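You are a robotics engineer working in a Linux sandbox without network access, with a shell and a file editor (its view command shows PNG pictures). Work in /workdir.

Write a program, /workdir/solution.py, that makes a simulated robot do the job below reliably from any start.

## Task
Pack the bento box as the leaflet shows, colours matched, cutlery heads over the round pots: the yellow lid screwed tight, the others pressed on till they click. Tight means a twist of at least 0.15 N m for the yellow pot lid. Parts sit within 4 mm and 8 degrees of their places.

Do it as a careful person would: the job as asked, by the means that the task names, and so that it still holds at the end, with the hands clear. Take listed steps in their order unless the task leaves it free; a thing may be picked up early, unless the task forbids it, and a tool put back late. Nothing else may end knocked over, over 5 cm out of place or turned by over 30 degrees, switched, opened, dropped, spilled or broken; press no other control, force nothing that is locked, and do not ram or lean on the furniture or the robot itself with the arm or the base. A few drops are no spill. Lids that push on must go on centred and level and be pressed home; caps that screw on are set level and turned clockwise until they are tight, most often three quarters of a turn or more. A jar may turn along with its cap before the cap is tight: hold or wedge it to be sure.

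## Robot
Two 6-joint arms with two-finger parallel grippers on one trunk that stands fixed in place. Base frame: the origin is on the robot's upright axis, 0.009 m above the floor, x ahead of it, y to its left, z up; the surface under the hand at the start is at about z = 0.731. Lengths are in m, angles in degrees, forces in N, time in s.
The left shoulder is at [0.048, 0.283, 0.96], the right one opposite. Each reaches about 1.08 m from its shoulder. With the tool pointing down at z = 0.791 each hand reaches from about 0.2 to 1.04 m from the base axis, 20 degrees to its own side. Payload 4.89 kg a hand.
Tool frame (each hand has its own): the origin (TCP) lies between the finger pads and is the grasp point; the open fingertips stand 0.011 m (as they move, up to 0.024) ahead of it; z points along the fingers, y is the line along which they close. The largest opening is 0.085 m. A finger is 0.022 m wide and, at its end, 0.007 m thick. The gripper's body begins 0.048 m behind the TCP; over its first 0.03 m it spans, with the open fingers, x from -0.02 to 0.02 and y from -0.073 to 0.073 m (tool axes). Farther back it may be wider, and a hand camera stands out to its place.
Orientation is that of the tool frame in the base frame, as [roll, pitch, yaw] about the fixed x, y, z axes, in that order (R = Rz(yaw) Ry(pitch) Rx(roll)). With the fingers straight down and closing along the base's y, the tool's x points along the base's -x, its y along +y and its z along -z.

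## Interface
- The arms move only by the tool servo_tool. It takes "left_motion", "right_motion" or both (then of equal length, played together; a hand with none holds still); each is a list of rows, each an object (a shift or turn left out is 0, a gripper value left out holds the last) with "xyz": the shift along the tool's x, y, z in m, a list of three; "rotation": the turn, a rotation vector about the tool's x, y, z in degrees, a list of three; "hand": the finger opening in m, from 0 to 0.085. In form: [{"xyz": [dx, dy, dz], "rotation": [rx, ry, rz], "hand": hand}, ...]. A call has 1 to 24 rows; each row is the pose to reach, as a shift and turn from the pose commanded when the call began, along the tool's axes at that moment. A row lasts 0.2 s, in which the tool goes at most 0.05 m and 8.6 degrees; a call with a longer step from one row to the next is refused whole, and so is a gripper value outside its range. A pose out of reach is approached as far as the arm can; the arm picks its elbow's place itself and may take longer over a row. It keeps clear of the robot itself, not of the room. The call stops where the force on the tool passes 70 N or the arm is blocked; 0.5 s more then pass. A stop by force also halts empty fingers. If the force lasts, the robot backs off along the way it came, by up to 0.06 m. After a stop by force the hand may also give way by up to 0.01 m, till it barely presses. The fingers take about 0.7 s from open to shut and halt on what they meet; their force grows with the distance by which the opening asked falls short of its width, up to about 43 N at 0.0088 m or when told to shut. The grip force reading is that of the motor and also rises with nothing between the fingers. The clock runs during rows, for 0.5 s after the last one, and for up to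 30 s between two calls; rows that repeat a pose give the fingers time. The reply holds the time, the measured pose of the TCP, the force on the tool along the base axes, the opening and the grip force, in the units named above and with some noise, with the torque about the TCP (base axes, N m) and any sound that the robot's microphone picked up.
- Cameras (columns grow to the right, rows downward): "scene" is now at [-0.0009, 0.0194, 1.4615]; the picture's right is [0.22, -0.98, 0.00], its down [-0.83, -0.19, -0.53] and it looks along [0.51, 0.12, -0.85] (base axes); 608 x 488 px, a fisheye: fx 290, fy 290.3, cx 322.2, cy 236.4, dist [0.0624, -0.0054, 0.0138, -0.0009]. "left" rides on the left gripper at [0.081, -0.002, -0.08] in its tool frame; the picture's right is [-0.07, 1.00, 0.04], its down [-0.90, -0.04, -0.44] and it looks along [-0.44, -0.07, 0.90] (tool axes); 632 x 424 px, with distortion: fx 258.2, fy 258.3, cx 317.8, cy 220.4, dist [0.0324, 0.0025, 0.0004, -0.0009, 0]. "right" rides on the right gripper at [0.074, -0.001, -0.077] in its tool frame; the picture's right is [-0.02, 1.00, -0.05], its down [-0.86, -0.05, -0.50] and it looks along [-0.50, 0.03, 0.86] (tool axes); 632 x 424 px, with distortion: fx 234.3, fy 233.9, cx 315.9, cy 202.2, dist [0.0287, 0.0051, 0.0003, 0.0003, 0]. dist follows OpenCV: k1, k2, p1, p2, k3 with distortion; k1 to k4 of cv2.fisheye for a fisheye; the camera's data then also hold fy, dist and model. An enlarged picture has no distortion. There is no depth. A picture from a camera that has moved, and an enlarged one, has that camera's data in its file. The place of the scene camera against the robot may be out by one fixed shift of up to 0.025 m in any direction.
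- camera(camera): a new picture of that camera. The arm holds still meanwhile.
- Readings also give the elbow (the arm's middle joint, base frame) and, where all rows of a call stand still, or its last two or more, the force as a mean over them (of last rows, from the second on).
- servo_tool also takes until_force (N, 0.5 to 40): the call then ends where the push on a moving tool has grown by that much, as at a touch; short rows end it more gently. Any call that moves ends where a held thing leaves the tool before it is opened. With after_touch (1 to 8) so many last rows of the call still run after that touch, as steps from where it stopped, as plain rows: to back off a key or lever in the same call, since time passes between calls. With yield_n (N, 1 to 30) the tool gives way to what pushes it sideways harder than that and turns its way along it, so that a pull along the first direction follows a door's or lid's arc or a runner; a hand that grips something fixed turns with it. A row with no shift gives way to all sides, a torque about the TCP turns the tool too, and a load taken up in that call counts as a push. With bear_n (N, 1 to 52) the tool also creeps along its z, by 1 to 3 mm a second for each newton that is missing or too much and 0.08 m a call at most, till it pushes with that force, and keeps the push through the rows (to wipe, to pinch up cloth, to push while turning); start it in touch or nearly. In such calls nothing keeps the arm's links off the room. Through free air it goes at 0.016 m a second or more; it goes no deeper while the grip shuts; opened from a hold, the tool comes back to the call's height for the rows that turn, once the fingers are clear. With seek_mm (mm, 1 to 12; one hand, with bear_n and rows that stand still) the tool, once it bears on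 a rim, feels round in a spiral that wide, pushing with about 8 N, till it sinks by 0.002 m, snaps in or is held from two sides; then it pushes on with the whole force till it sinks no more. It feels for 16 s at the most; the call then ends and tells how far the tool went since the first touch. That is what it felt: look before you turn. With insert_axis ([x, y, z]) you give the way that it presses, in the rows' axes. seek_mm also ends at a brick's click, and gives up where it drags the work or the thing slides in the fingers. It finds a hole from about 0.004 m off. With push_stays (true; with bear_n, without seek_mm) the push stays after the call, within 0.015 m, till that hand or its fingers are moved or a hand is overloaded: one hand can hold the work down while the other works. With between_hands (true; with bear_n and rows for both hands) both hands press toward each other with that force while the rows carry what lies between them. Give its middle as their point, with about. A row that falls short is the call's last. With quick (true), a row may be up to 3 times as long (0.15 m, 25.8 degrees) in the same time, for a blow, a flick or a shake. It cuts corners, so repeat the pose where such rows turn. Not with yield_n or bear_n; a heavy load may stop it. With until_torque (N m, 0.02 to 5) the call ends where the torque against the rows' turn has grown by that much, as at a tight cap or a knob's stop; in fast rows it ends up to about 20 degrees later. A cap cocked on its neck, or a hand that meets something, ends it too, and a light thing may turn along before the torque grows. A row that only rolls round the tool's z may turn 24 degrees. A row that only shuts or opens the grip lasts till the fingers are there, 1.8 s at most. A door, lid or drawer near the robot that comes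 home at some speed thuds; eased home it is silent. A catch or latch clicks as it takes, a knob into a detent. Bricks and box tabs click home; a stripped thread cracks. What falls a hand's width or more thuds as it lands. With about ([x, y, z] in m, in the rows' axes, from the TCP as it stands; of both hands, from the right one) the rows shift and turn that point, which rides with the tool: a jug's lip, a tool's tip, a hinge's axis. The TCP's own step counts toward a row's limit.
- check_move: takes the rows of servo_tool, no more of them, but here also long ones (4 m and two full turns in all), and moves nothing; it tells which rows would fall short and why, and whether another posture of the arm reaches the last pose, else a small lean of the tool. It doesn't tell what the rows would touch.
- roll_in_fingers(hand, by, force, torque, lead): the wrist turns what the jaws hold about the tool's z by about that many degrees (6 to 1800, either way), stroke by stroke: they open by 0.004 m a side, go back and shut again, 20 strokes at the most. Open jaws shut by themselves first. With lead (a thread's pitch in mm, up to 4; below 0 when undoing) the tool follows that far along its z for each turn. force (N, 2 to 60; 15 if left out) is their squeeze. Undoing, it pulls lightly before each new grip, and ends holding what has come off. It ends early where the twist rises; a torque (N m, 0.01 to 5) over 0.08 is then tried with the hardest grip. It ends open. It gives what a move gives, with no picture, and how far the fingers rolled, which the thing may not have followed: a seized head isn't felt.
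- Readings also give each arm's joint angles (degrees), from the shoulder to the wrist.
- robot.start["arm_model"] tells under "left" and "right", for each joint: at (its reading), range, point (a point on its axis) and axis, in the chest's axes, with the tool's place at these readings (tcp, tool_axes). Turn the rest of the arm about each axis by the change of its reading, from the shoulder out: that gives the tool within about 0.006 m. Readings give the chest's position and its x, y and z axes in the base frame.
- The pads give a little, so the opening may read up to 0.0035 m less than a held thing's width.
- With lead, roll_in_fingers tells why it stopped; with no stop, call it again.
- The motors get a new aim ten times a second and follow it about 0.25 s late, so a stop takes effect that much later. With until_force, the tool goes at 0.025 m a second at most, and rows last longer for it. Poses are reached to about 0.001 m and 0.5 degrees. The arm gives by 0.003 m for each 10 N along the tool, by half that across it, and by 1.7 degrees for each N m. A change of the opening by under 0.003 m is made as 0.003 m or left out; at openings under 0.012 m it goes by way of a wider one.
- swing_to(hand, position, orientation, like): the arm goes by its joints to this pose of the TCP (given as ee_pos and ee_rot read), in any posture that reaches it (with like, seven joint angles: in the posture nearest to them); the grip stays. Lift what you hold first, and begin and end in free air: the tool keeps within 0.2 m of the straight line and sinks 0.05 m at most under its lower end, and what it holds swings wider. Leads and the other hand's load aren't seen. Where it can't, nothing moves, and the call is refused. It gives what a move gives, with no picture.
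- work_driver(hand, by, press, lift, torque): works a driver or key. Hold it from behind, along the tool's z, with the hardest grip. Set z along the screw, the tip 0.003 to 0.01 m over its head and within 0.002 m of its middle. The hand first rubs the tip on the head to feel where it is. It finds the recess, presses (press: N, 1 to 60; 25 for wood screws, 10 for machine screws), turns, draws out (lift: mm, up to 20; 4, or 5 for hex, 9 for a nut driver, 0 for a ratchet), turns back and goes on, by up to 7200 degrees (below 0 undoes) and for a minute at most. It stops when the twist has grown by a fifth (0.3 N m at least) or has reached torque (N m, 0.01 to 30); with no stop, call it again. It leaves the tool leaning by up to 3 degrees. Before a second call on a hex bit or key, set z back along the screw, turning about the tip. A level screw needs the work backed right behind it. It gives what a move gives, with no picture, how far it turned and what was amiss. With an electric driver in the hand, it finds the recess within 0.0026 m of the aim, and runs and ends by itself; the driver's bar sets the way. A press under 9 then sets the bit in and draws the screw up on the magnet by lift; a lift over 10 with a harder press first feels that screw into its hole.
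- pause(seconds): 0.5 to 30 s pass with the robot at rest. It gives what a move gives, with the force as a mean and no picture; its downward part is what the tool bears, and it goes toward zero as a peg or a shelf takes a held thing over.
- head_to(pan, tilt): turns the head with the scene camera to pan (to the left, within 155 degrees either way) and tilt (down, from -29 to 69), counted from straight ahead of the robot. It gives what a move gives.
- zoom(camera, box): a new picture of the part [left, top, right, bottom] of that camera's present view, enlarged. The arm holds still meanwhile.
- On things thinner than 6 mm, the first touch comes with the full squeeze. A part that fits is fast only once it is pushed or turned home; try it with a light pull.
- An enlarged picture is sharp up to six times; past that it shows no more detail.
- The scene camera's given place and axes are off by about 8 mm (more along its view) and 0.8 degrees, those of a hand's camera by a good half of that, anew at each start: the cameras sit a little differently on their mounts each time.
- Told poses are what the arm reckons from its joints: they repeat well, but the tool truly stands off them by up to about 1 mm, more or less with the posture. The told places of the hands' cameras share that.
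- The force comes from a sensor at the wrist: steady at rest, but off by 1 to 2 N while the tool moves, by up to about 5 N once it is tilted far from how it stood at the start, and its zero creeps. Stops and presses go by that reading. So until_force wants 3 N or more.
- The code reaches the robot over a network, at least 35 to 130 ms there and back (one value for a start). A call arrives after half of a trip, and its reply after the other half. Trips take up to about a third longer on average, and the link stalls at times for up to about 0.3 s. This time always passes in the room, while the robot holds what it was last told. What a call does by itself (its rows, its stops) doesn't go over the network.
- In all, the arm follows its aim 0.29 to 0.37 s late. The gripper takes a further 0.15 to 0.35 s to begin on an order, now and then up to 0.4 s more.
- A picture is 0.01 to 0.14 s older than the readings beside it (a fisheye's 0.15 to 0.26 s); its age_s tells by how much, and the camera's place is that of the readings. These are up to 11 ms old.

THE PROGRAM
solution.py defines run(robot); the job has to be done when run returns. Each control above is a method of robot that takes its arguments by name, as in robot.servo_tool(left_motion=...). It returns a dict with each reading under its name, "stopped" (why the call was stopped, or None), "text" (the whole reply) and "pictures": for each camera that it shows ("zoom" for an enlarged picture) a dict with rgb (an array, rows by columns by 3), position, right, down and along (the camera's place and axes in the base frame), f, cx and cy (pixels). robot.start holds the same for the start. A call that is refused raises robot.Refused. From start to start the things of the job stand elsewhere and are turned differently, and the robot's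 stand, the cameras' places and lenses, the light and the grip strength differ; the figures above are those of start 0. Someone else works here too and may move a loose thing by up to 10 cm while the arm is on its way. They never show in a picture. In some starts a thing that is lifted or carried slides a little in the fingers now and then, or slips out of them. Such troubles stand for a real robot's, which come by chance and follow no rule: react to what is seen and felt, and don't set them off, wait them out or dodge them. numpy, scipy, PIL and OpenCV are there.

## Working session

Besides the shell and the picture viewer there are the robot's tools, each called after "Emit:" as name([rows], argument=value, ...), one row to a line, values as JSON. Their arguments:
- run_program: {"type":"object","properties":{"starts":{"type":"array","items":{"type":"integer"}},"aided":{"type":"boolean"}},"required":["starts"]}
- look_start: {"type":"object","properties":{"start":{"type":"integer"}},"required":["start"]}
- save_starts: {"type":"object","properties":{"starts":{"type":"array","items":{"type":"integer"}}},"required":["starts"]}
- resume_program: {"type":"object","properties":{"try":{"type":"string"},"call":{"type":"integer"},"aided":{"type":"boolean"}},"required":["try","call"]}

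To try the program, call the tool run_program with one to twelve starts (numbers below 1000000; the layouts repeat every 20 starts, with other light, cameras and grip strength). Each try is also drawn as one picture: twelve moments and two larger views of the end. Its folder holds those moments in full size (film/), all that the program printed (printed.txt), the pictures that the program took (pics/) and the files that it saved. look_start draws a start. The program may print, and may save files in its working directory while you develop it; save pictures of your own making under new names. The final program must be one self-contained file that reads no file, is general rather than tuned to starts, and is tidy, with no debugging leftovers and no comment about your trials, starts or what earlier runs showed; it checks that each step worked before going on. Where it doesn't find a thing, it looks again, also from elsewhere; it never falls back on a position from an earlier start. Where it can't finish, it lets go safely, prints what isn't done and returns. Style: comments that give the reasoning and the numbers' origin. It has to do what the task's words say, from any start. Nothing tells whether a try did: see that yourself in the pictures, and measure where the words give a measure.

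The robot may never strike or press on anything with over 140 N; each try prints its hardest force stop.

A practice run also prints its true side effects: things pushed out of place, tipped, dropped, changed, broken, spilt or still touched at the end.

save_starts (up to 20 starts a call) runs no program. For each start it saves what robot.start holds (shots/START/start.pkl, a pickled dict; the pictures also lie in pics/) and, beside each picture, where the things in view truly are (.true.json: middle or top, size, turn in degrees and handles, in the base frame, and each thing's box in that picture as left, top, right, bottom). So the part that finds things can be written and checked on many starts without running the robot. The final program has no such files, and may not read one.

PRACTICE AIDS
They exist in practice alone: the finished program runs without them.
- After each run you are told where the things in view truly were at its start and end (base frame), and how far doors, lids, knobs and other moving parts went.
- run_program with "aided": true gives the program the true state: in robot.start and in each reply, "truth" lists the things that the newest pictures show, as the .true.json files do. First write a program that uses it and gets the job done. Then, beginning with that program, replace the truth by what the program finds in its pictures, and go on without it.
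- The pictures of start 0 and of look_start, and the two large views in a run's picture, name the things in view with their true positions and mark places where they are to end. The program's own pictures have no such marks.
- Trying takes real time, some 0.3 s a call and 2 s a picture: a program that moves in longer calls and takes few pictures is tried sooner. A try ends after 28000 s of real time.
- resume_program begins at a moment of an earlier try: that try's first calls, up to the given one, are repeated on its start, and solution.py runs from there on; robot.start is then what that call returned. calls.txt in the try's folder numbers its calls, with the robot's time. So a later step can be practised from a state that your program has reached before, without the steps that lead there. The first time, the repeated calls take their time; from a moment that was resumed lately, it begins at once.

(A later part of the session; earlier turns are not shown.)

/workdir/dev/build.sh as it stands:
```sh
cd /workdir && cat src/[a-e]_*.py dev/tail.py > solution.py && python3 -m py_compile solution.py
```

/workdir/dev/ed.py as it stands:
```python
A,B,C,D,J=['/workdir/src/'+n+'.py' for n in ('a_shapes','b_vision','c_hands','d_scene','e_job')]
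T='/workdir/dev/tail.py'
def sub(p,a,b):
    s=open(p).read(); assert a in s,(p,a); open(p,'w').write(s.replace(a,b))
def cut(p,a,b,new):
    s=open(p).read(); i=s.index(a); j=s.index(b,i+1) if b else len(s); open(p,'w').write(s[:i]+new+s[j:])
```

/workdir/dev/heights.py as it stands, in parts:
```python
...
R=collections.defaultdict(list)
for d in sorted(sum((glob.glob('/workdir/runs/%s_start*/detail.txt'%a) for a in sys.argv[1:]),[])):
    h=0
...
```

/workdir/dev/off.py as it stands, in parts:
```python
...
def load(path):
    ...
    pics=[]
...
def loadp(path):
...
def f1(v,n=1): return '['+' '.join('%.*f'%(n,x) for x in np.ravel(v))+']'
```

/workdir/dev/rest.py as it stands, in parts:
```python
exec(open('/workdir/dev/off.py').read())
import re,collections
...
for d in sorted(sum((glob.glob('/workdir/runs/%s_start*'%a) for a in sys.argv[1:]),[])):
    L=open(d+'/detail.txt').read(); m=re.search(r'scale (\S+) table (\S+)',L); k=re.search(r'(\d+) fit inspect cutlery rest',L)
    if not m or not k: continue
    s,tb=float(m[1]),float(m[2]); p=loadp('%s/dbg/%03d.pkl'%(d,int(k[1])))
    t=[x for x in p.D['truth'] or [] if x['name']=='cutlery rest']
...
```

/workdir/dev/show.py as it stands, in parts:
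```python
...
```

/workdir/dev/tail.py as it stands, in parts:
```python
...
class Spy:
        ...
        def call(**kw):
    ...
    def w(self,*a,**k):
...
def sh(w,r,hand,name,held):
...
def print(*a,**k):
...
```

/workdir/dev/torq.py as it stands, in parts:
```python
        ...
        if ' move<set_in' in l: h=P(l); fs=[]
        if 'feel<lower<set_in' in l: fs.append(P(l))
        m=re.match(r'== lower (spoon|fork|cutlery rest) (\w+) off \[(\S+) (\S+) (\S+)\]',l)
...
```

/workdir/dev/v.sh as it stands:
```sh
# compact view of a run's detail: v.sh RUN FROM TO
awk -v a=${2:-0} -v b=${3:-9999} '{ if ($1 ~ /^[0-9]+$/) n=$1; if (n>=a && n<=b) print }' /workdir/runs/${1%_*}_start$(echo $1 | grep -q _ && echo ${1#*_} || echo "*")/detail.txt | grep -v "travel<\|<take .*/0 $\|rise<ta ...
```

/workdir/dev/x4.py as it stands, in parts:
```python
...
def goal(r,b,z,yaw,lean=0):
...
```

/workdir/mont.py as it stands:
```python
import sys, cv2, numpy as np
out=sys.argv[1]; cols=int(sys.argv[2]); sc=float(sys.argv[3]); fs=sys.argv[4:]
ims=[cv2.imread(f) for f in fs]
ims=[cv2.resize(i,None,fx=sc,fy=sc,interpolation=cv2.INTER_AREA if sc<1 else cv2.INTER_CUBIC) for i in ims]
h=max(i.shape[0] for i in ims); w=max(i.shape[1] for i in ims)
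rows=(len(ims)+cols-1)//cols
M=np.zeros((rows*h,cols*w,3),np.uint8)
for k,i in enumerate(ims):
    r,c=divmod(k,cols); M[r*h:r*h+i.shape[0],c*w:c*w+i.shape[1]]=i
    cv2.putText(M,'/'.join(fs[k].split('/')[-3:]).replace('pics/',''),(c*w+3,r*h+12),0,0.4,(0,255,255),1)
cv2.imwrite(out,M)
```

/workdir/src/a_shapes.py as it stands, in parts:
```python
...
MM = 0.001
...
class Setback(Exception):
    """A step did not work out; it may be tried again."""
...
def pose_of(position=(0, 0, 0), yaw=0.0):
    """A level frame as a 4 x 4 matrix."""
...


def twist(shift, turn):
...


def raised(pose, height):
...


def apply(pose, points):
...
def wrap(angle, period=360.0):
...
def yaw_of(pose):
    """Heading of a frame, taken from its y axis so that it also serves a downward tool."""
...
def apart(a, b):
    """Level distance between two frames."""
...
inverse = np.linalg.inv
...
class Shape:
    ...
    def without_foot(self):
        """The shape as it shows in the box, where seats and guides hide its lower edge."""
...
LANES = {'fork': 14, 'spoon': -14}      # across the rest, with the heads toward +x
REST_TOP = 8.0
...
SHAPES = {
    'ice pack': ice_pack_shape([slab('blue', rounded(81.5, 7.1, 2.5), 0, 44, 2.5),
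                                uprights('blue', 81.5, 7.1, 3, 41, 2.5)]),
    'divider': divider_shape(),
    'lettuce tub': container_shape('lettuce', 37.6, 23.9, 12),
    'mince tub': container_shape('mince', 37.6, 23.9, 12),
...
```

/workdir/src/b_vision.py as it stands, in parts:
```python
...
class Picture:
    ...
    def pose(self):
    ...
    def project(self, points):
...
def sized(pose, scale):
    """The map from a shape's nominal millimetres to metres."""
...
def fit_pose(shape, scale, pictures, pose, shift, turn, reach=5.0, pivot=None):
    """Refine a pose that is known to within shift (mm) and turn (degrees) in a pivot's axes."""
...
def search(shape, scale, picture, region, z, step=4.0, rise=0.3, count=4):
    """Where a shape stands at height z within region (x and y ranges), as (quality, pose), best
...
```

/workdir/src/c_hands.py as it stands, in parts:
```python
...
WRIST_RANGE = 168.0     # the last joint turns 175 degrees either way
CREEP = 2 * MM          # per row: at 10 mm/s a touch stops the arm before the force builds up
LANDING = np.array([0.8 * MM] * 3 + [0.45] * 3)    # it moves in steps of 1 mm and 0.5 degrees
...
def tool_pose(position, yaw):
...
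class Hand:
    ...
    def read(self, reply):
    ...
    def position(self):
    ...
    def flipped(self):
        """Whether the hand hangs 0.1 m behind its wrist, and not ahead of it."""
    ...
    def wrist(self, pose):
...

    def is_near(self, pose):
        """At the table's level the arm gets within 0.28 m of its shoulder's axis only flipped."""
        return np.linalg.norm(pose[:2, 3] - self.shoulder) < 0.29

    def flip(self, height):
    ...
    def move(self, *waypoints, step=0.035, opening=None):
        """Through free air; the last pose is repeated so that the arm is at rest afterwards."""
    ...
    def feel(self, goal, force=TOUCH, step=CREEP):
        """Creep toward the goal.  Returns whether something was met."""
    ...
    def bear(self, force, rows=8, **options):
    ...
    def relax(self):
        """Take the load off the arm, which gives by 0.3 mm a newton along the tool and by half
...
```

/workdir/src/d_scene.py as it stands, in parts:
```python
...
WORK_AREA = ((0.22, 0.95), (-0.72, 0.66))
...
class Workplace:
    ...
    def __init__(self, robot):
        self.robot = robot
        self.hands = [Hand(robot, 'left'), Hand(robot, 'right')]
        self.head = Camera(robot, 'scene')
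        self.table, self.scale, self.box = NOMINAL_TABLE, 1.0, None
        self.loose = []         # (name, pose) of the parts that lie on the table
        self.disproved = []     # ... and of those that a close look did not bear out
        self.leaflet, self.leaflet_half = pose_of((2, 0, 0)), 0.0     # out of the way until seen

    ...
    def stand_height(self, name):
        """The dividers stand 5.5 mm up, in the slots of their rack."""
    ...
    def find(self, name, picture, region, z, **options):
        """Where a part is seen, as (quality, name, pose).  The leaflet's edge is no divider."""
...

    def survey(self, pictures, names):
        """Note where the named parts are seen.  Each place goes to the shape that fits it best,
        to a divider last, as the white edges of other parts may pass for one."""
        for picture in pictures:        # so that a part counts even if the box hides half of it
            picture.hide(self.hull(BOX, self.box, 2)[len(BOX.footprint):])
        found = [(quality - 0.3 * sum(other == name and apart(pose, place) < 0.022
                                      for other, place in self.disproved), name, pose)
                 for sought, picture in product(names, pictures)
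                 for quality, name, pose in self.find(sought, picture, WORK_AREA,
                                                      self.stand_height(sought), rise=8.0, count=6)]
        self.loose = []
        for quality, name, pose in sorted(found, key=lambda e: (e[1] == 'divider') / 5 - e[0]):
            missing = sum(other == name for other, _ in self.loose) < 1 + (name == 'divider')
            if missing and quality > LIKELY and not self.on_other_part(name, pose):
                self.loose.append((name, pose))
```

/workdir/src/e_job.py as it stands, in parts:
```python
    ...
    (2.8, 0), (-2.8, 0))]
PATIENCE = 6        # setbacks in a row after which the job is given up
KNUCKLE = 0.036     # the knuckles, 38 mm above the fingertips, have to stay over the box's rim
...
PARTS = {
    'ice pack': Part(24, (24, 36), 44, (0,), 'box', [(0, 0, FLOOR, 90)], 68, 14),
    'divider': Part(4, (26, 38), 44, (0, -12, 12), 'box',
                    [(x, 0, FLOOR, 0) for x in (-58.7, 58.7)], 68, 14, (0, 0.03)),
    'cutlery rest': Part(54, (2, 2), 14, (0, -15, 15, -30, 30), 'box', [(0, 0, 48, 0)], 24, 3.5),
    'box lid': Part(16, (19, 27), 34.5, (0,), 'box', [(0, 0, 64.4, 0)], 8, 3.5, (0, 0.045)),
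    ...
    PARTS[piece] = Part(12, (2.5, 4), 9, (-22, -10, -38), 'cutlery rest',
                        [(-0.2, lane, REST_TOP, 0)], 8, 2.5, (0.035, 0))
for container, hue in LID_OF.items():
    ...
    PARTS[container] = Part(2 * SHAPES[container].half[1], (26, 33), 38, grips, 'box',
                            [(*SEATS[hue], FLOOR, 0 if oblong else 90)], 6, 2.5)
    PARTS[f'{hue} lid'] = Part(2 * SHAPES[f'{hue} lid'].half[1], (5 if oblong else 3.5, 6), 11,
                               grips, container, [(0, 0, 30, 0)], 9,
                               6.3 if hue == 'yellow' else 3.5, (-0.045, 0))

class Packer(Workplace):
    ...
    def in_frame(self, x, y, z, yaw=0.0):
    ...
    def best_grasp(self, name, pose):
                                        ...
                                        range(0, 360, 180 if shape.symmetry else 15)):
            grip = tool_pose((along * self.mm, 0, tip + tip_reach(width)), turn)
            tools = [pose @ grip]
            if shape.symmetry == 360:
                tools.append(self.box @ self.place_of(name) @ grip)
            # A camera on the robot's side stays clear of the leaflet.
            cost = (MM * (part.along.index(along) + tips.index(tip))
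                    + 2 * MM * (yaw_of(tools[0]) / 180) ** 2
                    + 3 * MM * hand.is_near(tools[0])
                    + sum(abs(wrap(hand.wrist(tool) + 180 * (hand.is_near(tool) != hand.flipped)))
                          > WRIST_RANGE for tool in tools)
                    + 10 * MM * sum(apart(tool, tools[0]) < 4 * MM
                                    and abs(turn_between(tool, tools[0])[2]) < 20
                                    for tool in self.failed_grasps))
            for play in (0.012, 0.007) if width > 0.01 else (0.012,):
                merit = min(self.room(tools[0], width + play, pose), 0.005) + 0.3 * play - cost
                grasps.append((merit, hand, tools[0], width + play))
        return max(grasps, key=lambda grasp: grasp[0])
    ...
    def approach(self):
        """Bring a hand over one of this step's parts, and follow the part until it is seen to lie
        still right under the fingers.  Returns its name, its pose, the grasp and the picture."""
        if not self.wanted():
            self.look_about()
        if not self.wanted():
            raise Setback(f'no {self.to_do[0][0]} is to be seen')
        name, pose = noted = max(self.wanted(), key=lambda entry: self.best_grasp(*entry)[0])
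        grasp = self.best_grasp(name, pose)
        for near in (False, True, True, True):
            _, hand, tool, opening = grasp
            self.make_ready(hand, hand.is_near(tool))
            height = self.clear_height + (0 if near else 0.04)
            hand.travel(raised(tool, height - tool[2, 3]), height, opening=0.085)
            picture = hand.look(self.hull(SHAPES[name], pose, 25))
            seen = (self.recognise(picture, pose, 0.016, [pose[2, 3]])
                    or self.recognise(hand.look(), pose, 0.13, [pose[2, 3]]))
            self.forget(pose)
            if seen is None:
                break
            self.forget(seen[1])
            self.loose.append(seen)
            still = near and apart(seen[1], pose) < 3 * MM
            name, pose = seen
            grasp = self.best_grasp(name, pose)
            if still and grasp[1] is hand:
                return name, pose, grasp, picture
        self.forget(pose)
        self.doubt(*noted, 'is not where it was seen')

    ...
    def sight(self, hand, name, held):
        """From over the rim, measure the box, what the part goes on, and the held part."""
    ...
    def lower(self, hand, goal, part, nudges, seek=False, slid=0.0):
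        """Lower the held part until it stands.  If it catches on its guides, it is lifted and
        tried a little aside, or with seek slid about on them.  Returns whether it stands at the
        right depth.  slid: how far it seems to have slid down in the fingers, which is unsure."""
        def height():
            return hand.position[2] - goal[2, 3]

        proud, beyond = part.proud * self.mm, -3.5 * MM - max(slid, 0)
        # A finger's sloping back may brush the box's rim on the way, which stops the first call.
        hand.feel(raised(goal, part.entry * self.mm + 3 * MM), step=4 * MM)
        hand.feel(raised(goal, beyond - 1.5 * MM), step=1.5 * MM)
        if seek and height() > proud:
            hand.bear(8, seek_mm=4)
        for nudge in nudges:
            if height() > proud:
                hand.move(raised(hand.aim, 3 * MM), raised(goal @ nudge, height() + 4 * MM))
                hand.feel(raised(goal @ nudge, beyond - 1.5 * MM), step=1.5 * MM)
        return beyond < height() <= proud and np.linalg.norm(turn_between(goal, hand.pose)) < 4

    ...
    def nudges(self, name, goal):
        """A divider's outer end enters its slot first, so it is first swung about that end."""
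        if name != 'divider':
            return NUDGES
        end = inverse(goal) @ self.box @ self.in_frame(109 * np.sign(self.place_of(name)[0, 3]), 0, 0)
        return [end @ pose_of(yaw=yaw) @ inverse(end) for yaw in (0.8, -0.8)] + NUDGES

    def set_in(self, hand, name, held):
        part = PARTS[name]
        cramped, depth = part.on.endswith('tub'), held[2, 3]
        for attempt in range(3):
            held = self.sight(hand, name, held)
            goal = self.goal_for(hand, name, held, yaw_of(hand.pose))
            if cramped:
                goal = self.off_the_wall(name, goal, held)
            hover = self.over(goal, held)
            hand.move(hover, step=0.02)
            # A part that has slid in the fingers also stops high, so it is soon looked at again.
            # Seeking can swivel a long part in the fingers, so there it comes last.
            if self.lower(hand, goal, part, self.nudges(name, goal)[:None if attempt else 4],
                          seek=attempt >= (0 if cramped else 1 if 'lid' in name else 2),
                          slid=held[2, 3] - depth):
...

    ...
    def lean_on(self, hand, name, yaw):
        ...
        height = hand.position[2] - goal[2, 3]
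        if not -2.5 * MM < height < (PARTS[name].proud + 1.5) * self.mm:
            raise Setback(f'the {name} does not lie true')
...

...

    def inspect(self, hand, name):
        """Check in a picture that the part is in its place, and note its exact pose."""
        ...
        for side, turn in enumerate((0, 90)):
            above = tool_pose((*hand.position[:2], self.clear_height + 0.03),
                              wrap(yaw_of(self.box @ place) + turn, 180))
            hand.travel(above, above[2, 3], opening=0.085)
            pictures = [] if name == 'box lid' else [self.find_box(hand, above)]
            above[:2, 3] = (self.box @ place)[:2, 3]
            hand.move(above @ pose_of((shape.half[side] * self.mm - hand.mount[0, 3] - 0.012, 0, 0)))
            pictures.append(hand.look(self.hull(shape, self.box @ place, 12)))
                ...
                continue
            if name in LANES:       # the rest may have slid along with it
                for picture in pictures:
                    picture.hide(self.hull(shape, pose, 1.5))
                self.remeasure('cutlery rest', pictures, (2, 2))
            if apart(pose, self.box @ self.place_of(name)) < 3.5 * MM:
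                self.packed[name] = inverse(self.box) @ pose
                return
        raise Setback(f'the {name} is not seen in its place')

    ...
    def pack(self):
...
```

```bash
cd /workdir; cat > /tmp/e.py <<'EOF'
exec(open('/workdir/dev/ed.py').read())
sub(J,"[(-0.2, lane, REST_TOP, 0)], 8, 2.5,","[(-0.3, lane, REST_TOP, 0)], 8, 1.2,")
sub(J,"6.3 if hue == 'yellow' else 3.5,","6.8 if hue == 'yellow' else 4,")
sub(J,"0 if oblong else 90)], 6, 2.5)","0 if oblong else 90)], 6, 2)")
sub(J,"48, 55}","48, 56}")
sub(J,"(PARTS[name].proud + 1.5) * self.mm","(PARTS[name].proud + 1) * self.mm")
cut(J,"        proud, beyond = part.proud","        return beyond < height()",'''        def set_down(tool):
            hand.feel(raised(tool, beyond - 1.5 * MM), step=1.5 * MM)
            if proud < height() < proud + 2.5 * MM:     # it may just hang askew in the fingers
                hand.bear(8)

        proud, beyond = part.proud * self.mm + slid / 5, -3.5 * MM - slid
        # A finger's sloping back may brush the box's rim on the way, which stops the first call.
        hand.feel(raised(goal, part.entry * self.mm + 3 * MM), step=4 * MM)
        set_down(goal)
        if seek and height() > proud:
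            hand.bear(8, seek_mm=4)
        for nudge in nudges:
            if height() > proud:
                hand.relax()
                hand.move(raised(hand.aim, 3 * MM), raised(goal @ nudge, height() + 4 * MM))
                set_down(goal @ nudge)
''')
sub(J,"""            held = self.sight(hand, name, held)
""","""            held = self.sight(hand, name, held)
            if held[2, 3] < depth + 2 * MM:     # the picture tells depth only to within 2 mm
                held[2, 3] = depth
""")
sub(J,"""            if name in LANES:       # the rest may have slid along with it
                for picture in pictures:
""","""            if name in LANES:
                if self.rides_on_stop(shape, pictures[-1], pose):
                    break
                for picture in pictures:        # the rest may have slid along with it
""")
sub(J,"    def inspect(self",'''    def rides_on_stop(self, shape, picture, pose):
        """Whether a piece of cutlery lies with an end on its lane's stop, which is 6 mm high."""
        free = fit_pose(shape, self.scale, [picture], pose, (2, 2, 2), (0, 2, 2))[0]
        return (free - pose)[2, 3] / self.mm + abs(free[2, 0]) * shape.half[0] > 4

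    def inspect(self''')
EOF
python3 /tmp/e.py; sh dev/build.sh; grep "==== state" runs/038_start16/detail.txt | tail -5; cat > dev/x_stop.py <<'EOF'
P=PARTS['fork']; keep=P.places,P.proud
P.places,P.proud=[(3.2,14,8,0)],4.5
_lg=Packer.let_go
def lg(self,hand,name,_lg=_lg,P=P,keep=keep):
    _lg(self,hand,name)
    if name=='fork': P.places,P.proud=keep
Packer.let_go=lg
w.pack()
EOF
N=$(grep "==== state.*cutlery rest" runs/038_start16/detail.txt | awk '{print $3}'); echo $N; echo '{"state":"/workdir/runs/038_start16/state/'$N'.pkl","exec":"/workdir/dev/x_stop.py"}' > dev/cfg.json
```

```text
==== state 423 left [['cutlery rest']] cpu 57
==== state 451 left [['spoon', 'fork']] cpu 58
==== state 480 left [['spoon']] cpu 59
==== state 509 left [['box lid']] cpu 60
==== state 541 left [] cpu 61
423
```

Emit:
resume_program(try="038_start16", call=423, aided=true)

```text
start 16: the program ran to its end; ended at 991 s after 141 calls; force stops 0; side effects: none; picture: runs/039_start16/film.png
truly, at the start (base frame, m): bento box middle [0.516, 0.04, 0.768], turned 79.0 degrees; ice pack middle [0.667, -0.011, 0.754], turned -172.0 degrees; divider middle [0.641, -0.17, 0.759], turned 97.0 degrees; divider middle [0.678, -0.165, 0.759], turned 97.0 degrees; lettuce tub middle [0.388, -0.131, 0.751], turned -82.0 degrees; mince tub middle [0.846, -0.26, 0.751], turned -160.0 degrees; salsa pot middle [0.556, -0.26, 0.751], turned -98.0 degrees; dressing pot middle [0.454, -0.427, 0.751], turned 109.0 degrees; travel fork middle [0.389, 0.484, 0.736], turned -70.0 degrees; travel spoon middle [0.396, 0.198, 0.736], turned -84.0 degrees; cutlery rest middle [0.486, 0.314, 0.738], turned -95.0 degrees; green tub lid middle [0.484, -0.185, 0.737], turned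 -103.0 degrees; brown tub lid middle [0.674, -0.33, 0.737], turned -47.0 degrees; red pot lid middle [0.507, -0.354, 0.737], turned -93.0 degrees; yellow pot lid middle [0.58, -0.177, 0.737], turned -151.0 degrees; bento lid middle [0.663, 0.387, 0.75], turned -94.0 degrees
truly, at the end (base frame, m): bento box middle [0.518, 0.04, 0.768], turned 79.0 degrees; ice pack middle [0.519, 0.04, 0.758], turned -101.0 degrees; divider middle [0.53, 0.099, 0.758], turned -101.0 degrees; divider middle [0.506, -0.019, 0.758], turned -102.0 degrees; mince tub middle [0.549, -0.028, 0.755], turned -101.0 degrees; travel fork middle [0.503, 0.041, 0.793], turned 79.0 degrees; travel spoon middle [0.531, 0.036, 0.793], turned 79.0 degrees; cutlery rest middle [0.517, 0.039, 0.787], turned 79.0 degrees; green tub lid middle [0.463, -0.011, 0.772], turned -101.0 degrees; brown tub lid middle [0.549, -0.028, 0.772], turned 78.0 degrees; red pot lid middle [0.487, 0.108, 0.772], turned -104.0 degrees; yellow pot lid middle [0.572, 0.09, 0.772], turned -42.0 degrees; bento lid middle [0.663, 0.387, 0.75], turned -94.0 degrees
the fork is not seen in its place; trying again
the fork is not where it was seen; trying again
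the fork is not seen in its place; trying again
the right hand does not reach that far; trying again
the right hand does not reach that far; trying again
the right hand does not reach that far; trying again
gave up: the right hand does not reach that far
left: [['fork'], ['box lid']] calls 564 cpu 13
```

```bash
cd /workdir; grep "== \|!!\|inspect [sfc]\|rides\|{'bear_n': 8}" runs/039_start16/detail.txt | cut -c1-170
```

```text
== approach cutlery rest [486.0 313.9 730.8] -94.6 merit 8.2 room 32.8
== held cutlery rest seen [0.1 -0.1 0.2] tilt 0.3 true [-0.3 -0.0 -0.5] 1
== lower cutlery rest True off [-1.0 -0.2 -0.3] [-0.2 -0.2 0.0]
    452 fit inspect cutlery rest 0.86 d [-0.9 0.6 0.0] [0.0 0.0 0.0] at [516.6 38.8 779.9] 78.6
==== state 452 left [['spoon', 'fork']] cpu 2
== approach fork [388.7 483.6 730.8] -69.6 merit 8.3 room 113.1
== held fork seen [1.1 0.1 0.4] tilt 0.6 true [0.2 0.5 -0.8] 0
474 l bear<set_down<lower<set_in 8 {'bear_n': 8} p [499.8 23.3 816.2] [-180.0 0.2 -101.4] F [-0.6 0.2 6.8] T [0.38 -0.02 0.03] w 12.4/32 
== lower fork True off [0.4 -0.5 -1.5] [-0.0 -0.8 0.0]
    483 fit inspect fork 0.67 d [-1.3 -0.0 0.0] [0.0 0.0 0.2] at [502.3 40.3 788.0] 78.8
    483 fit rides_on_stop fork 0.75 d [0.0 0.0 1.9] [0.0 -1.7 -0.2] at [502.3 40.3 789.9] 78.6
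!!!! 483 the fork is not seen in its place; trying again
== approach spoon [395.8 197.7 730.8] -84.1 merit 8.2 room 38.6
== held spoon seen [0.3 -0.3 -0.2] tilt 0.6 true [-0.7 0.3 -0.5] 0
== lower spoon True off [-0.3 0.1 0.3] [0.1 -0.1 0.0]
    512 fit inspect spoon 0.86 d [0.1 0.0 0.0] [0.0 0.0 0.1] at [530.8 36.1 788.0] 79.0
    512 fit rides_on_stop spoon 0.86 d [-0.1 -0.0 0.3] [-0.0 0.1 -0.0] at [530.8 36.0 788.4] 79.0
==== state 512 left [['fork']] cpu 4
!!!! 519 the fork is not where it was seen; trying again
== approach fork [504.8 55.1 779.9] 78.7 merit 8.2 room 46.6
== held fork seen [0.5 0.4 1.0] tilt 1.8 true [-0.3 0.4 -0.5] 2
== lower fork True off [0.1 -0.5 -0.7] [-0.0 0.4 0.0]
    554 fit inspect fork 0.89 d [0.8 -0.6 0.0] [0.0 0.0 -0.0] at [502.9 41.2 788.0] 78.8
    554 fit rides_on_stop fork 0.99 d [-1.3 -0.2 2.9] [-0.0 1.2 0.1] at [502.8 39.9 791.0] 79.0
!!!! 554 the fork is not seen in its place; trying again
!!!! 559 the right hand does not reach that far; trying again
!!!! 560 the right hand does not reach that far; trying again
!!!! 561 the right hand does not reach that far; trying again
!!!! 562 gave up: the right hand does not reach that far
!!!! 564 left: [['fork'], ['box lid']] calls 564 cpu 13
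```

```bash
cd /workdir; awk '$1>=513 && $1<=522 || $1>=555' runs/039_start16/detail.txt | grep -v "^=" | cut -c1-200 | head -24; python3 mont.py /tmp/m.png 3 0.7 runs/039_start16/dbg/{483,513,517,554,555,556}.jpg
```

```text
513 l move<travel<park<head_pictures 15  p [451.4 420.1 1050.5] [-180.0 -0.1 179.9] F [0.2 -0.1 -0.6] T [0.02 0.03 0.01] w 85.1/0 
517 l move<travel<approach 15  p [781.7 343.1 886.9] [180.0 -0.2 -96.3] F [0.0 0.0 0.1] T [-0.01 0.01 0.02] w 85.1/0 
520 l move<travel<park<head_pictures 15  p [449.8 419.5 1051.0] [-179.8 -0.3 179.8] F [0.1 0.5 -0.2] T [-0.07 0.00 0.01] w 85.1/0 
555 l move<travel<park<head_pictures 15  p [450.6 420.0 1049.6] [-179.9 0.0 180.0] F [-0.1 -0.3 -0.6] T [0.05 -0.01 0.01] w 84.9/0 
559 r move<travel<approach 20  p [938.6 -656.6 891.7] [-179.6 0.3 178.4] F [-0.3 -0.2 0.1] T [0.03 -0.02 -0.02] w 85.1/0 right hand out of reach, approached as far as the arm can: row 18 (row 18: join
560 r move<travel<approach 4  p [939.7 -656.7 891.7] [-179.7 0.6 178.0] F [-0.9 -0.8 0.4] T [0.12 -0.10 -0.01] w 85.1/0 right hand out of reach, approached as far as the arm can: row 2 (row 2: joint 3
561 r move<travel<approach 4  p [940.4 -657.7 890.6] [-179.7 0.7 178.0] F [-0.2 -0.7 0.4] T [0.11 -0.02 -0.02] w 85.1/0 right hand out of reach, approached as far as the arm can: row 2 (row 2: joint 3
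562 r move<travel<approach 4  p [940.3 -657.7 890.7] [-179.7 0.7 178.0] F [0.0 -0.7 0.6] T [0.11 0.03 -0.01] w 85.1/0 right hand out of reach, approached as far as the arm can: row 2 (row 2: joint 3 a[ WARN:0@0.012] global loadsave.cpp:275 findDecoder imread_('runs/039_start16/dbg/513.jpg'): can't open/read file: check file path/integrity
[ WARN:0@0.012] global loadsave.cpp:275 findDecoder imread_('runs/039_start16/dbg/517.jpg'): can't open/read file: check file path/integrity
[ WARN:0@0.014] global loadsave.cpp:275 findDecoder imread_('runs/039_start16/dbg/555.jpg'): can't open/read file: check file path/integrity
Traceback (most recent call last):
  File "/workdir/mont.py", line 4, in <module>
    ims=[cv2.resize(i,None,fx=sc,fy=sc,interpolation=cv2.INTER_AREA if sc<1 else cv2.INTER_CUBIC) for i in ims]
         ~~~~~~~~~~^^^^^^^^^^^^^^^^^^^^^^^^^^^^^^^^^^^^^^^^^^^^^^^^^^^^^^^^^^^^^^^^^^^^^^^^^^^^^^
cv2.error: OpenCV(4.12.0) /io/opencv/modules/imgproc/src/resize.cpp:4208: error: (-215:Assertion failed) !ssize.empty() in function 'resize'
```

View /tmp/m.png

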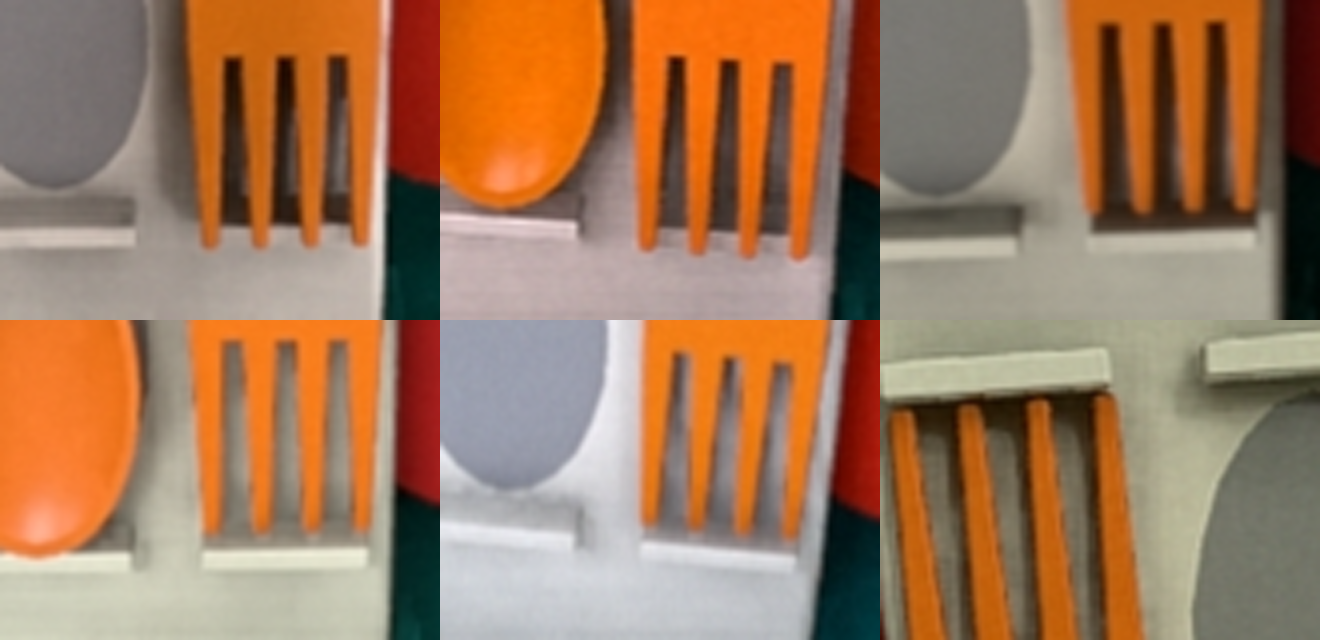

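```bash
cd /workdir; cat > dev/pitch.py <<'EOF'
exec(open('/workdir/dev/off.py').read())
import re,collections
R=collections.defaultdict(list)
for d in sorted(sum((glob.glob('/workdir/runs/%s_start*'%a) for a in sys.argv[1:]),[])):
    L=open(d+'/detail.txt').read(); m=re.search(r'scale (\S+) table (\S+)',L if '039' not in d else open(d.replace('039','038')+'/detail.txt').read())
    if not m: continue
    s,tb=float(m[1]),float(m[2])
    for k,n in re.findall(r'(\d+) fit inspect (fork|spoon)',L):
        p=loadp('%s/dbg/%03d.pkl'%(d,int(k))); sh=SHAPES[n].without_foot()
        g=[f for f in p.D['fits'] if f[0]==n][0][2]; g=raised(g,tb+56*s*MM-g[2,3])
        hull=cv2.convexHull(p.project(apply(sized(g,s),sh.hull+4*np.sign(sh.hull)*(1,1,0))).astype(np.int32)); cv2.fillConvexPoly(p.clear,hull,1)
        side=apply(inverse(g),p.pose[:3,3])[0]<0
        piv=g@pose_of((-75*s*MM,0,0))
        fs=[fit_pose(sh,s,[p],piv@twist((0,0,0),(0,-t,0))@inverse(piv)@g,(2,2,0),(0,3,2),pivot=piv) for t in (0,0.02,0.04)]
        hs=[150*f[0][2,0] for f in fs]
        R[n,side].append((150*max(fs,key=lambda f:f[1])[0][2,0],hs[1],d[14:].replace('start',''),f1(hs),f1([f[1] for f in fs],2)))
for n,r in R.items():
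    r.sort(); print(n,len(r),f1([x[0] for x in r],1),'\n   mid',f1(sorted(x[1] for x in r),1))
    for x in r[-4:]: print('  ',*x[2:])
EOF
python3 dev/pitch.py '02[12568]' '03[12389]'
```

```text
('spoon', np.False_) 30 [-3.9 -3.0 -3.0 -2.3 -2.3 -2.1 -2.0 -1.8 -1.2 -1.1 -1.1 -0.6 -0.4 -0.4 -0.1 0.0 0.0 0.0 0.1 0.1 0.2 0.2 0.2 0.3 0.3 0.4 0.6 0.8 0.9 1.1] 
   mid [-3.9 -2.9 -2.9 -2.3 -2.2 -2.0 -1.8 -1.8 -1.1 -1.0 -1.0 -0.4 -0.4 -0.4 -0.0 0.0 0.1 0.1 0.1 0.2 0.2 0.3 0.3 0.3 0.3 0.4 0.7 0.9 0.9 1.2]
   026_25 [0.6 0.7 0.7] [0.92 0.92 0.92]
   022_2 [0.8 0.9 0.9] [0.88 0.88 0.88]
   022_1 [0.9 0.9 1.0] [0.84 0.84 0.84]
   028_47 [1.1 1.2 1.2] [0.94 0.91 0.91]
('fork', np.False_) 29 [-5.2 -4.4 -4.4 -4.4 -4.3 -4.2 -4.1 -3.7 -3.5 -3.5 -3.4 -3.4 -3.4 -3.0 -2.8 -2.8 -2.8 -2.6 -2.5 -2.4 -2.1 -2.0 -2.0 -1.8 -1.7 -1.2 -1.0 -0.8 3.4] 
   mid [-5.2 -4.4 -4.3 -4.3 -4.3 -4.2 -4.1 -3.8 -3.5 -3.5 -3.5 -3.4 -3.3 -3.0 -2.8 -2.7 -2.6 -2.5 -2.4 -2.4 -2.1 -2.0 -1.9 -1.7 -1.6 -1.0 -0.9 -0.7 3.4]
   026_23 [-1.2 -1.0 -0.8] [0.98 0.98 0.98]
   028_43 [-1.0 -0.9 -0.9] [0.89 0.89 0.89]
   022_3 [-0.8 -0.7 -0.7] [0.89 0.89 0.89]
   032_44 [2.9 3.4 2.8] [0.71 0.78 0.69]
('fork', np.True_) 14 [-2.5 -2.1 -1.0 -0.8 -0.8 -0.8 -0.8 0.2 0.4 1.3 1.6 5.8 5.9 6.4] 
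   mid [-2.5 -2.1 -1.0 -0.8 -0.8 -0.8 0.2 0.3 1.3 1.6 2.1 5.8 6.4 11.6]
   039_16 [1.6 1.6 1.6] [0.96 0.96 0.96]
   038_16 [5.8 5.8 5.8] [0.99 0.99 0.99]
   039_16 [5.9 11.6 11.6] [0.77 0.73 0.73]
   033_14 [6.4 6.4 6.5] [0.99 0.99 0.99]
('spoon', np.True_) 12 [-1.9 -0.7 -0.6 -0.1 -0.0 0.1 0.3 0.7 0.7 1.0 1.6 2.1] 
   mid [-1.9 -0.7 -0.6 -0.1 -0.0 0.1 0.3 0.7 0.8 1.0 1.6 2.1]
   033_10 [0.7 0.7 0.7] [0.91 0.91 0.90]
   038_15 [1.0 1.0 1.0] [0.89 0.89 0.89]
   038_18 [1.6 1.6 1.6] [0.93 0.93 0.93]
   033_14 [2.1 2.1 2.2] [0.89 0.89 0.89]
```

```bash
cd /workdir; cat > /tmp/e.py <<'EOF'
exec(open('/workdir/dev/ed.py').read())
cut(J,"    def rides_on_stop(","    def inspect(",'''    def rides_on_stop(self, shape, picture, pose):
        """Whether a piece of cutlery lies with its head on the lane's stop, which is 6 mm high."""
        tipped, _ = fit_pose(shape, self.scale, [picture], pose, (2, 2, 0), (0, 3, 2),
                             pivot=pose @ self.in_frame(-shape.half[0], 0, 0))
        return 2 * shape.half[0] * tipped[2, 0] > 4

''')
sub(J,"""            above = tool_pose((*hand.position[:2], self.clear_height + 0.03),
                              wrap(yaw_of(self.box @ place) + turn, 180))
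""","""            above = tool_pose((*hand.position[:2], self.clear_height + 0.03),
                              yaw_of(self.box @ place) + turn)
            # Cutlery is looked at from its handle's end, all else from the robot's side.
            if abs(hand.wrist(above)) > WRIST_RANGE if name in LANES else abs(yaw_of(above)) > 90:
                above = above @ pose_of(yaw=180)
""")
sub(J,"""        raise Setback(f'the {name} is not seen in its place')""","""        self.loose.append((name, self.box @ place))
        raise Setback(f'the {name} is not seen in its place')""")
sub(J,"""        def height():
            return hand.position[2] - goal[2, 3]
""","""        def height():       # the pads give by 0.1 mm a newton
            return hand.position[2] - goal[2, 3] + 0.1 * MM * hand.force[2]
""")
sub(J,"REST_TOP, 0)], 8, 1.2,","REST_TOP, 0)], 8, 1.3,")
sub(J,"PATIENCE = 6 ","PATIENCE = 8 ")
cut(D,"        found = [(quality - 0.3 * sum(","        self.loose = []\n        for",'''        found = [(quality - self.distrust(name, pose), name, pose)
                 for sought, picture in product(names, pictures)
                 for quality, name, pose in self.find(sought, picture, WORK_AREA,
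                                                      self.stand_height(sought), rise=8.0, count=6)
                 if any(hand.distance(pose) < REACH for hand in self.hands)]
''')
sub(D,"    def survey(",'''    def distrust(self, name, pose):
        """Each sighting that was not borne out weakens the later ones, most at the same place."""
        return sum(0.3 if apart(pose, place) < 0.022 else 0.07
                   for other, place in self.disproved if other == name)

    def survey(''')
sub(C,'''    def is_near(self, pose):
        """At the table's level the arm gets within 0.28 m of its shoulder's axis only flipped."""
        return np.linalg.norm(pose[:2, 3] - self.shoulder) < 0.29
''','''    def distance(self, pose):
        return np.linalg.norm(pose[:2, 3] - self.shoulder)

    def is_near(self, pose):
        """At the table's level the arm gets within 0.28 m of its shoulder's axis only flipped."""
        return self.distance(pose) < 0.29
''')
sub(C,"CREEP = 2","REACH = 0.97            # from the shoulder's axis, with the tool pointing down\nCREEP = 2")
sub(J,"""            _, hand, tool, opening = grasp
            self.make_ready""","""            _, hand, tool, opening = grasp
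            if hand.distance(tool) > REACH:
                break
            self.make_ready""")
sub(J,"+ 3 * MM * hand.is_near(tools[0])\n","+ 3 * MM * hand.is_near(tools[0]) + (hand.distance(tools[0]) > REACH)\n")
EOF
python3 /tmp/e.py; sh dev/build.sh; python3 - <<'EOF'
import pickle,numpy as np
S=pickle.load(open('/workdir/runs/038_start16/state/423.pkl','rb'))['start']
p=S['arm_model']['right']['point'][0]; print(p, np.hypot(0.9403-p[0],-0.6577-p[1]))
EOF
```

```text
[0.06, -0.42, 0.0] 0.9118274946501669
```

Emit:
resume_program(try="038_start16", call=423, aided=true)

```text
start 16: the program ran to its end; ended at 981 s after 125 calls; force stops 0; side effects: none; picture: runs/040_start16/film.png
truly, at the start (base frame, m): bento box middle [0.516, 0.04, 0.768], turned 79.0 degrees; ice pack middle [0.667, -0.011, 0.754], turned -172.0 degrees; divider middle [0.641, -0.17, 0.759], turned 97.0 degrees; divider middle [0.678, -0.165, 0.759], turned 97.0 degrees; lettuce tub middle [0.388, -0.131, 0.751], turned -82.0 degrees; mince tub middle [0.846, -0.26, 0.751], turned -160.0 degrees; salsa pot middle [0.556, -0.26, 0.751], turned -98.0 degrees; dressing pot middle [0.454, -0.427, 0.751], turned 109.0 degrees; travel fork middle [0.389, 0.484, 0.736], turned -70.0 degrees; travel spoon middle [0.396, 0.198, 0.736], turned -84.0 degrees; cutlery rest middle [0.486, 0.314, 0.738], turned -95.0 degrees; green tub lid middle [0.484, -0.185, 0.737], turned -103.0 degrees; brown tub lid middle [0.674, -0.33, 0.737], turned -47.0 degrees; red pot lid middle [0.507, -0.354, 0.737], turned -93.0 degrees; yellow pot lid middle [0.58, -0.177, 0.737], turned -151.0 degrees; bento lid middle [0.663, 0.387, 0.75], turned -94.0 degrees
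truly, at the end (base frame, m): bento box middle [0.518, 0.039, 0.768], turned 79.0 degrees; ice pack middle [0.519, 0.039, 0.758], turned -101.0 degrees; divider middle [0.531, 0.098, 0.758], turned -101.0 degrees; divider middle [0.506, -0.02, 0.758], turned -102.0 degrees; mince tub middle [0.549, -0.029, 0.755], turned -101.0 degrees; salsa pot middle [0.487, 0.107, 0.755], turned -109.0 degrees; dressing pot middle [0.573, 0.089, 0.755], turned 91.0 degrees; travel fork middle [0.504, 0.045, 0.796], turned 78.0 degrees; travel spoon middle [0.532, 0.036, 0.793], turned 78.0 degrees; cutlery rest middle [0.517, 0.039, 0.787], turned 78.0 degrees; green tub lid middle [0.463, -0.012, 0.772], turned -101.0 degrees; brown tub lid middle [0.549, -0.029, 0.772], turned 78.0 degrees; red pot lid middle [0.487, 0.107, 0.772], turned -104.0 degrees; yellow pot lid middle [0.573, 0.089, 0.772], turned -42.0 degrees; bento lid middle [0.518, 0.039, 0.815], turned -102.0 degrees
left: [] calls 548 cpu 4
```

```bash
cd /workdir; grep "== \|!!\|inspect [sfc]\|rides\|{'bear_n': 8}" runs/040_start16/detail.txt | cut -c1-150
```

```text
== approach cutlery rest [485.7 314.1 730.8] -94.6 merit 8.1 room 33.1
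== held cutlery rest seen [-0.3 -0.1 0.3] tilt 0.3 true [-0.5 0.1 -0.3] 0
== lower cutlery rest True off [0.1 -0.4 -0.1] [0.0 -0.1 0.2]
    452 fit inspect cutlery rest 0.87 d [-0.5 0.6 0.0] [0.0 0.0 -0.2] at [516.5 39.6 779.9] 78.4
==== state 452 left [['spoon', 'fork']] cpu 1
== approach fork [389.0 483.1 730.8] -69.6 merit 8.3 room 113.0
== held fork seen [0.9 0.1 0.2] tilt 0.5 true [0.5 -0.2 0.1] 0
== lower fork True off [0.2 -0.0 -1.8] [0.1 -0.7 0.2]
    481 fit inspect fork 0.58 d [0.7 -0.4 0.0] [0.0 0.0 0.3] at [503.2 42.7 788.0] 78.6
    487 fit inspect fork 0.76 d [0.0 0.1 0.0] [0.0 0.0 0.1] at [502.8 42.1 788.0] 78.3
    487 fit rides_on_stop fork 0.90 d [5.0 -0.0 1.9] [-0.0 -1.4 -0.0] at [503.8 47.0 789.9] 78.3
==== state 487 left [['spoon']] cpu 3
== approach spoon [395.9 197.6 730.8] -84.1 merit 8.2 room 38.5
== held spoon seen [0.8 -0.2 -0.0] tilt 0.1 true [-0.3 -0.3 -0.2] 0
== lower spoon True off [0.0 -0.5 -0.0] [-0.1 0.1 -0.2]
    515 fit inspect spoon 0.83 d [0.3 0.0 0.0] [0.0 0.0 0.3] at [531.1 36.5 788.0] 78.4
    515 fit rides_on_stop spoon 0.84 d [-0.0 0.0 0.0] [-0.0 -0.0 -0.0] at [531.1 36.5 788.1] 78.4
==== state 515 left [['box lid']] cpu 4
== approach box lid [662.3 387.4 730.8] 85.8 merit 8.1 room 92.8
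== held box lid seen [-0.1 0.6 -0.1] tilt 0.2 true [0.9 -0.3 0.1] 0
== lower box lid True off [-0.2 0.3 -1.6] [0.2 -0.0 -0.0]
== lean box lid 2.4
==== state 547 left [] cpu 4
!!!! 548 left: [] calls 548 cpu 4
```

```bash
cd /workdir; cat > /tmp/e.py <<'EOF'
exec(open('/workdir/dev/ed.py').read())
sub(C,"REACH = 0.97 ","REACH = 0.9  ")
sub(J,"return 2 * shape.half[0] * tipped[2, 0] > 4","return 2 * shape.half[0] * tipped[2, 0] > 3 or apart(tipped, pose) > 3 * MM")
EOF
python3 /tmp/e.py; sh dev/build.sh; for r in 038_17 033_12 032_85; do W=140 sh dev/v.sh $r 80 175 | grep -A40 "approach divider" | grep "feel<lower\|== held\|== lower\|remeas\|find_box\|inspect" | sed 's/feel<lower<set_in//; s/ w [0-9].*//' | grep -B9 -A8 "False" | grep -v move; echo; done
```

```text
 134 fit find_box box 1.00 d [0.3 0.1 0.0] [0.0 0.0 0.0] at [604.0 -26.8 746.9] -7.9
 134 fit remeasure ribs 0.80 d [0.1 -0.0 0.0] [0.0 0.0 -0.6] at [604.6 -26.0 751.0] 81.6
== held divider seen [-0.0 0.1 0.5] tilt 0.1
137 r  2 p [545.2 -18.0 875.5] [179.8 0.2 172.3] F [-0.2 0.7 0.4] T [-0.10 -0.02 0.01]
138 r  24 p [545.5 -17.9 845.8] [179.8 0.1 172.3] F [0.1 0.3 0.9] T [-0.02 0.00 0.01]
140 r  24 p [544.7 -17.4 845.4] [179.8 0.4 173.3] F [-0.3 0.5 0.3] T [-0.05 -0.05 -0.01]
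142 r  24 p [544.4 -18.6 845.4] [-179.7 0.3 171.8] F [-0.6 0.5 0.5] T [-0.04 -0.09 0.01]
144 r  24 p [544.0 -17.2 845.9] [-179.7 0.2 172.3] F [0.0 0.3 0.1] T [-0.04 -0.01 -0.01]
146 r  24 p [544.9 -19.5 845.9] [179.7 -0.1 172.3] F [-0.7 0.6 0.9] T [-0.05 -0.11 0.00]
== lower divider False off [-0.5 -1.1 -43.1] [-0.3 0.1 0.2]
 149 fit find_box box 0.99 d [-0.3 0.2 0.0] [0.0 0.0 -0.0] at [603.7 -26.5 746.9] -7.9
 149 fit remeasure ribs 0.81 d [0.0 -0.0 0.0] [0.0 0.0 0.1] at [604.4 -25.7 751.0] 81.7
== held divider seen [-0.0 0.5 0.1] tilt 0.1
152 r  2 p [544.5 -18.3 875.0] [-179.9 -0.1 172.7] F [-0.6 0.6 0.2] T [-0.07 -0.11 0.01]

 95 fit find_box box 0.96 d [-0.4 0.0 -0.1] [0.0 0.0 -0.0] at [620.0 81.3 729.8] 18.3
 95 fit remeasure ribs 0.88 d [0.2 0.0 0.0] [0.0 0.0 0.2] at [620.0 80.6 734.2] 108.4
== held divider seen [0.1 0.5 1.1] tilt 0.3
98 r  2 p [680.7 100.8 864.5] [179.9 0.2 -161.6] F [-0.8 0.2 0.1] T [-0.03 -0.13 0.00]
99 r  24 p [680.9 101.1 832.1] [179.9 0.2 -161.6] F [-0.2 -0.2 -0.2] T [0.01 -0.06 0.01]
101 r  24 p [681.1 100.1 832.5] [179.9 0.1 -160.5] F [-0.5 0.0 1.5] T [0.01 -0.03 0.00]
103 r  24 p [681.0 101.2 832.2] [179.9 -0.1 -162.0] F [-0.3 -0.1 0.7] T [0.00 -0.03 0.01]
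105 r  24 p [681.0 101.1 832.2] [179.9 -0.1 -161.5] F [-0.3 0.0 0.5] T [0.00 -0.04 0.00]
107 r  24 p [681.7 99.9 832.7] [179.9 0.1 -161.5] F [-0.8 -0.1 1.5] T [0.04 -0.14 0.01]
== lower divider False off [-0.6 -0.8 -44.5] [-0.1 -0.1 0.0]
 110 fit find_box box 0.96 d [0.4 -0.2 -0.1] [0.0 0.0 0.0] at [620.5 81.2 729.7] 18.3
 110 fit remeasure ribs 0.82 d [-0.1 0.0 0.0] [0.0 0.0 0.8] at [620.5 80.5 734.2] 109.2
== held divider seen [-0.1 -0.4 0.0] tilt 0.1
113 r  2 p [681.1 100.4 864.2] [179.9 0.0 -161.5] F [-0.3 0.1 0.0] T [0.00 -0.05 0.01]
 137 fit find_box box 0.95 d [-0.4 -0.1 -0.1] [0.0 0.0 0.0] at [620.2 81.2 729.8] 18.3
 137 fit remeasure ribs 1.00 d [0.2 0.0 0.0] [0.0 0.0 -1.6] at [620.2 80.6 734.2] 107.6
== held divider seen [0.3 -0.0 1.2] tilt 0.2
140 r  2 p [560.1 61.0 863.4] [-179.8 0.0 -162.0] F [-0.4 0.1 0.4] T [0.00 -0.07 0.01]

 93 fit find_box box 1.00 d [0.2 -0.2 -0.4] [0.0 0.0 -0.1] at [492.8 83.4 738.8] -100.0
 93 fit remeasure ribs 0.81 d [1.4 0.0 0.0] [0.0 0.0 -1.3] at [492.7 83.5 743.4] -11.8
== held divider seen [-0.0 0.3 1.6] tilt 0.3 true [-0.4 -0.1 0.2] 0
96 l  2 p [481.7 22.2 871.3] [-179.8 0.1 -99.9] F [0.0 0.0 0.3] T [0.01 0.01 -0.01]
97 l  24 p [481.9 22.0 840.2] [179.8 0.1 -99.8] F [-0.2 0.1 0.8] T [0.00 -0.04 -0.01]
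99 l  24 p [482.0 21.9 840.2] [179.8 0.2 -99.3] F [0.4 0.5 1.8] T [0.00 0.04 -0.02]
101 l  24 p [482.8 22.2 840.3] [180.0 -0.2 -100.8] F [0.0 0.0 0.9] T [0.04 0.00 -0.02]
103 l  24 p [481.0 22.6 840.2] [180.0 -0.1 -99.9] F [0.3 0.0 0.7] T [0.05 0.02 -0.01]
105 l  24 p [483.4 22.3 840.1] [180.0 -0.3 -99.9] F [0.2 0.2 1.2] T [-0.08 0.03 0.02]
== lower divider False off [-0.1 -1.1 -43.2] [0.0 0.3 -0.0]
 108 fit find_box box 1.00 d [0.0 0.0 -0.4] [0.0 0.0 0.0] at [492.8 83.4 738.8] -100.0
 108 fit remeasure ribs 0.69 d [-0.1 0.0 0.0] [0.0 0.0 1.3] at [492.6 83.5 743.4] -10.6
== held divider seen [-0.1 0.1 -0.1] tilt 0.2 true [-0.4 -0.5 -0.8] 0
111 l  2 p [482.0 22.4 871.5] [-180.0 -0.2 -99.9] F [-0.5 0.0 0.5] T [0.00 -0.07 0.00]
112 l  24 p [482.3 22.6 835.8] [-180.0 -0.2 -99.9] F [0.1 0.2 0.1] T [-0.03 0.03 -0.01]
 135 fit find_box box 1.00 d [-0.4 0.1 -0.3] [0.0 0.0 -0.0] at [493.0 83.5 738.8] -100.0
 135 fit remeasure ribs 0.75 d [-0.2 -0.0 0.0] [0.0 0.0 -0.2] at [492.6 83.7 743.4] -10.8
== held divider seen [0.2 0.4 1.8] tilt 0.2 true [0.7 -0.4 0.3] 1
```

```bash
cd /workdir; python3 - <<'EOF'
exec(open('/workdir/dev/ed.py').read())
sub(J,"for yaw in (0.8, -0.8)]","for yaw in (0.5, -0.5)]")
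EOF
sh dev/build.sh
```

```text
(no output)
```

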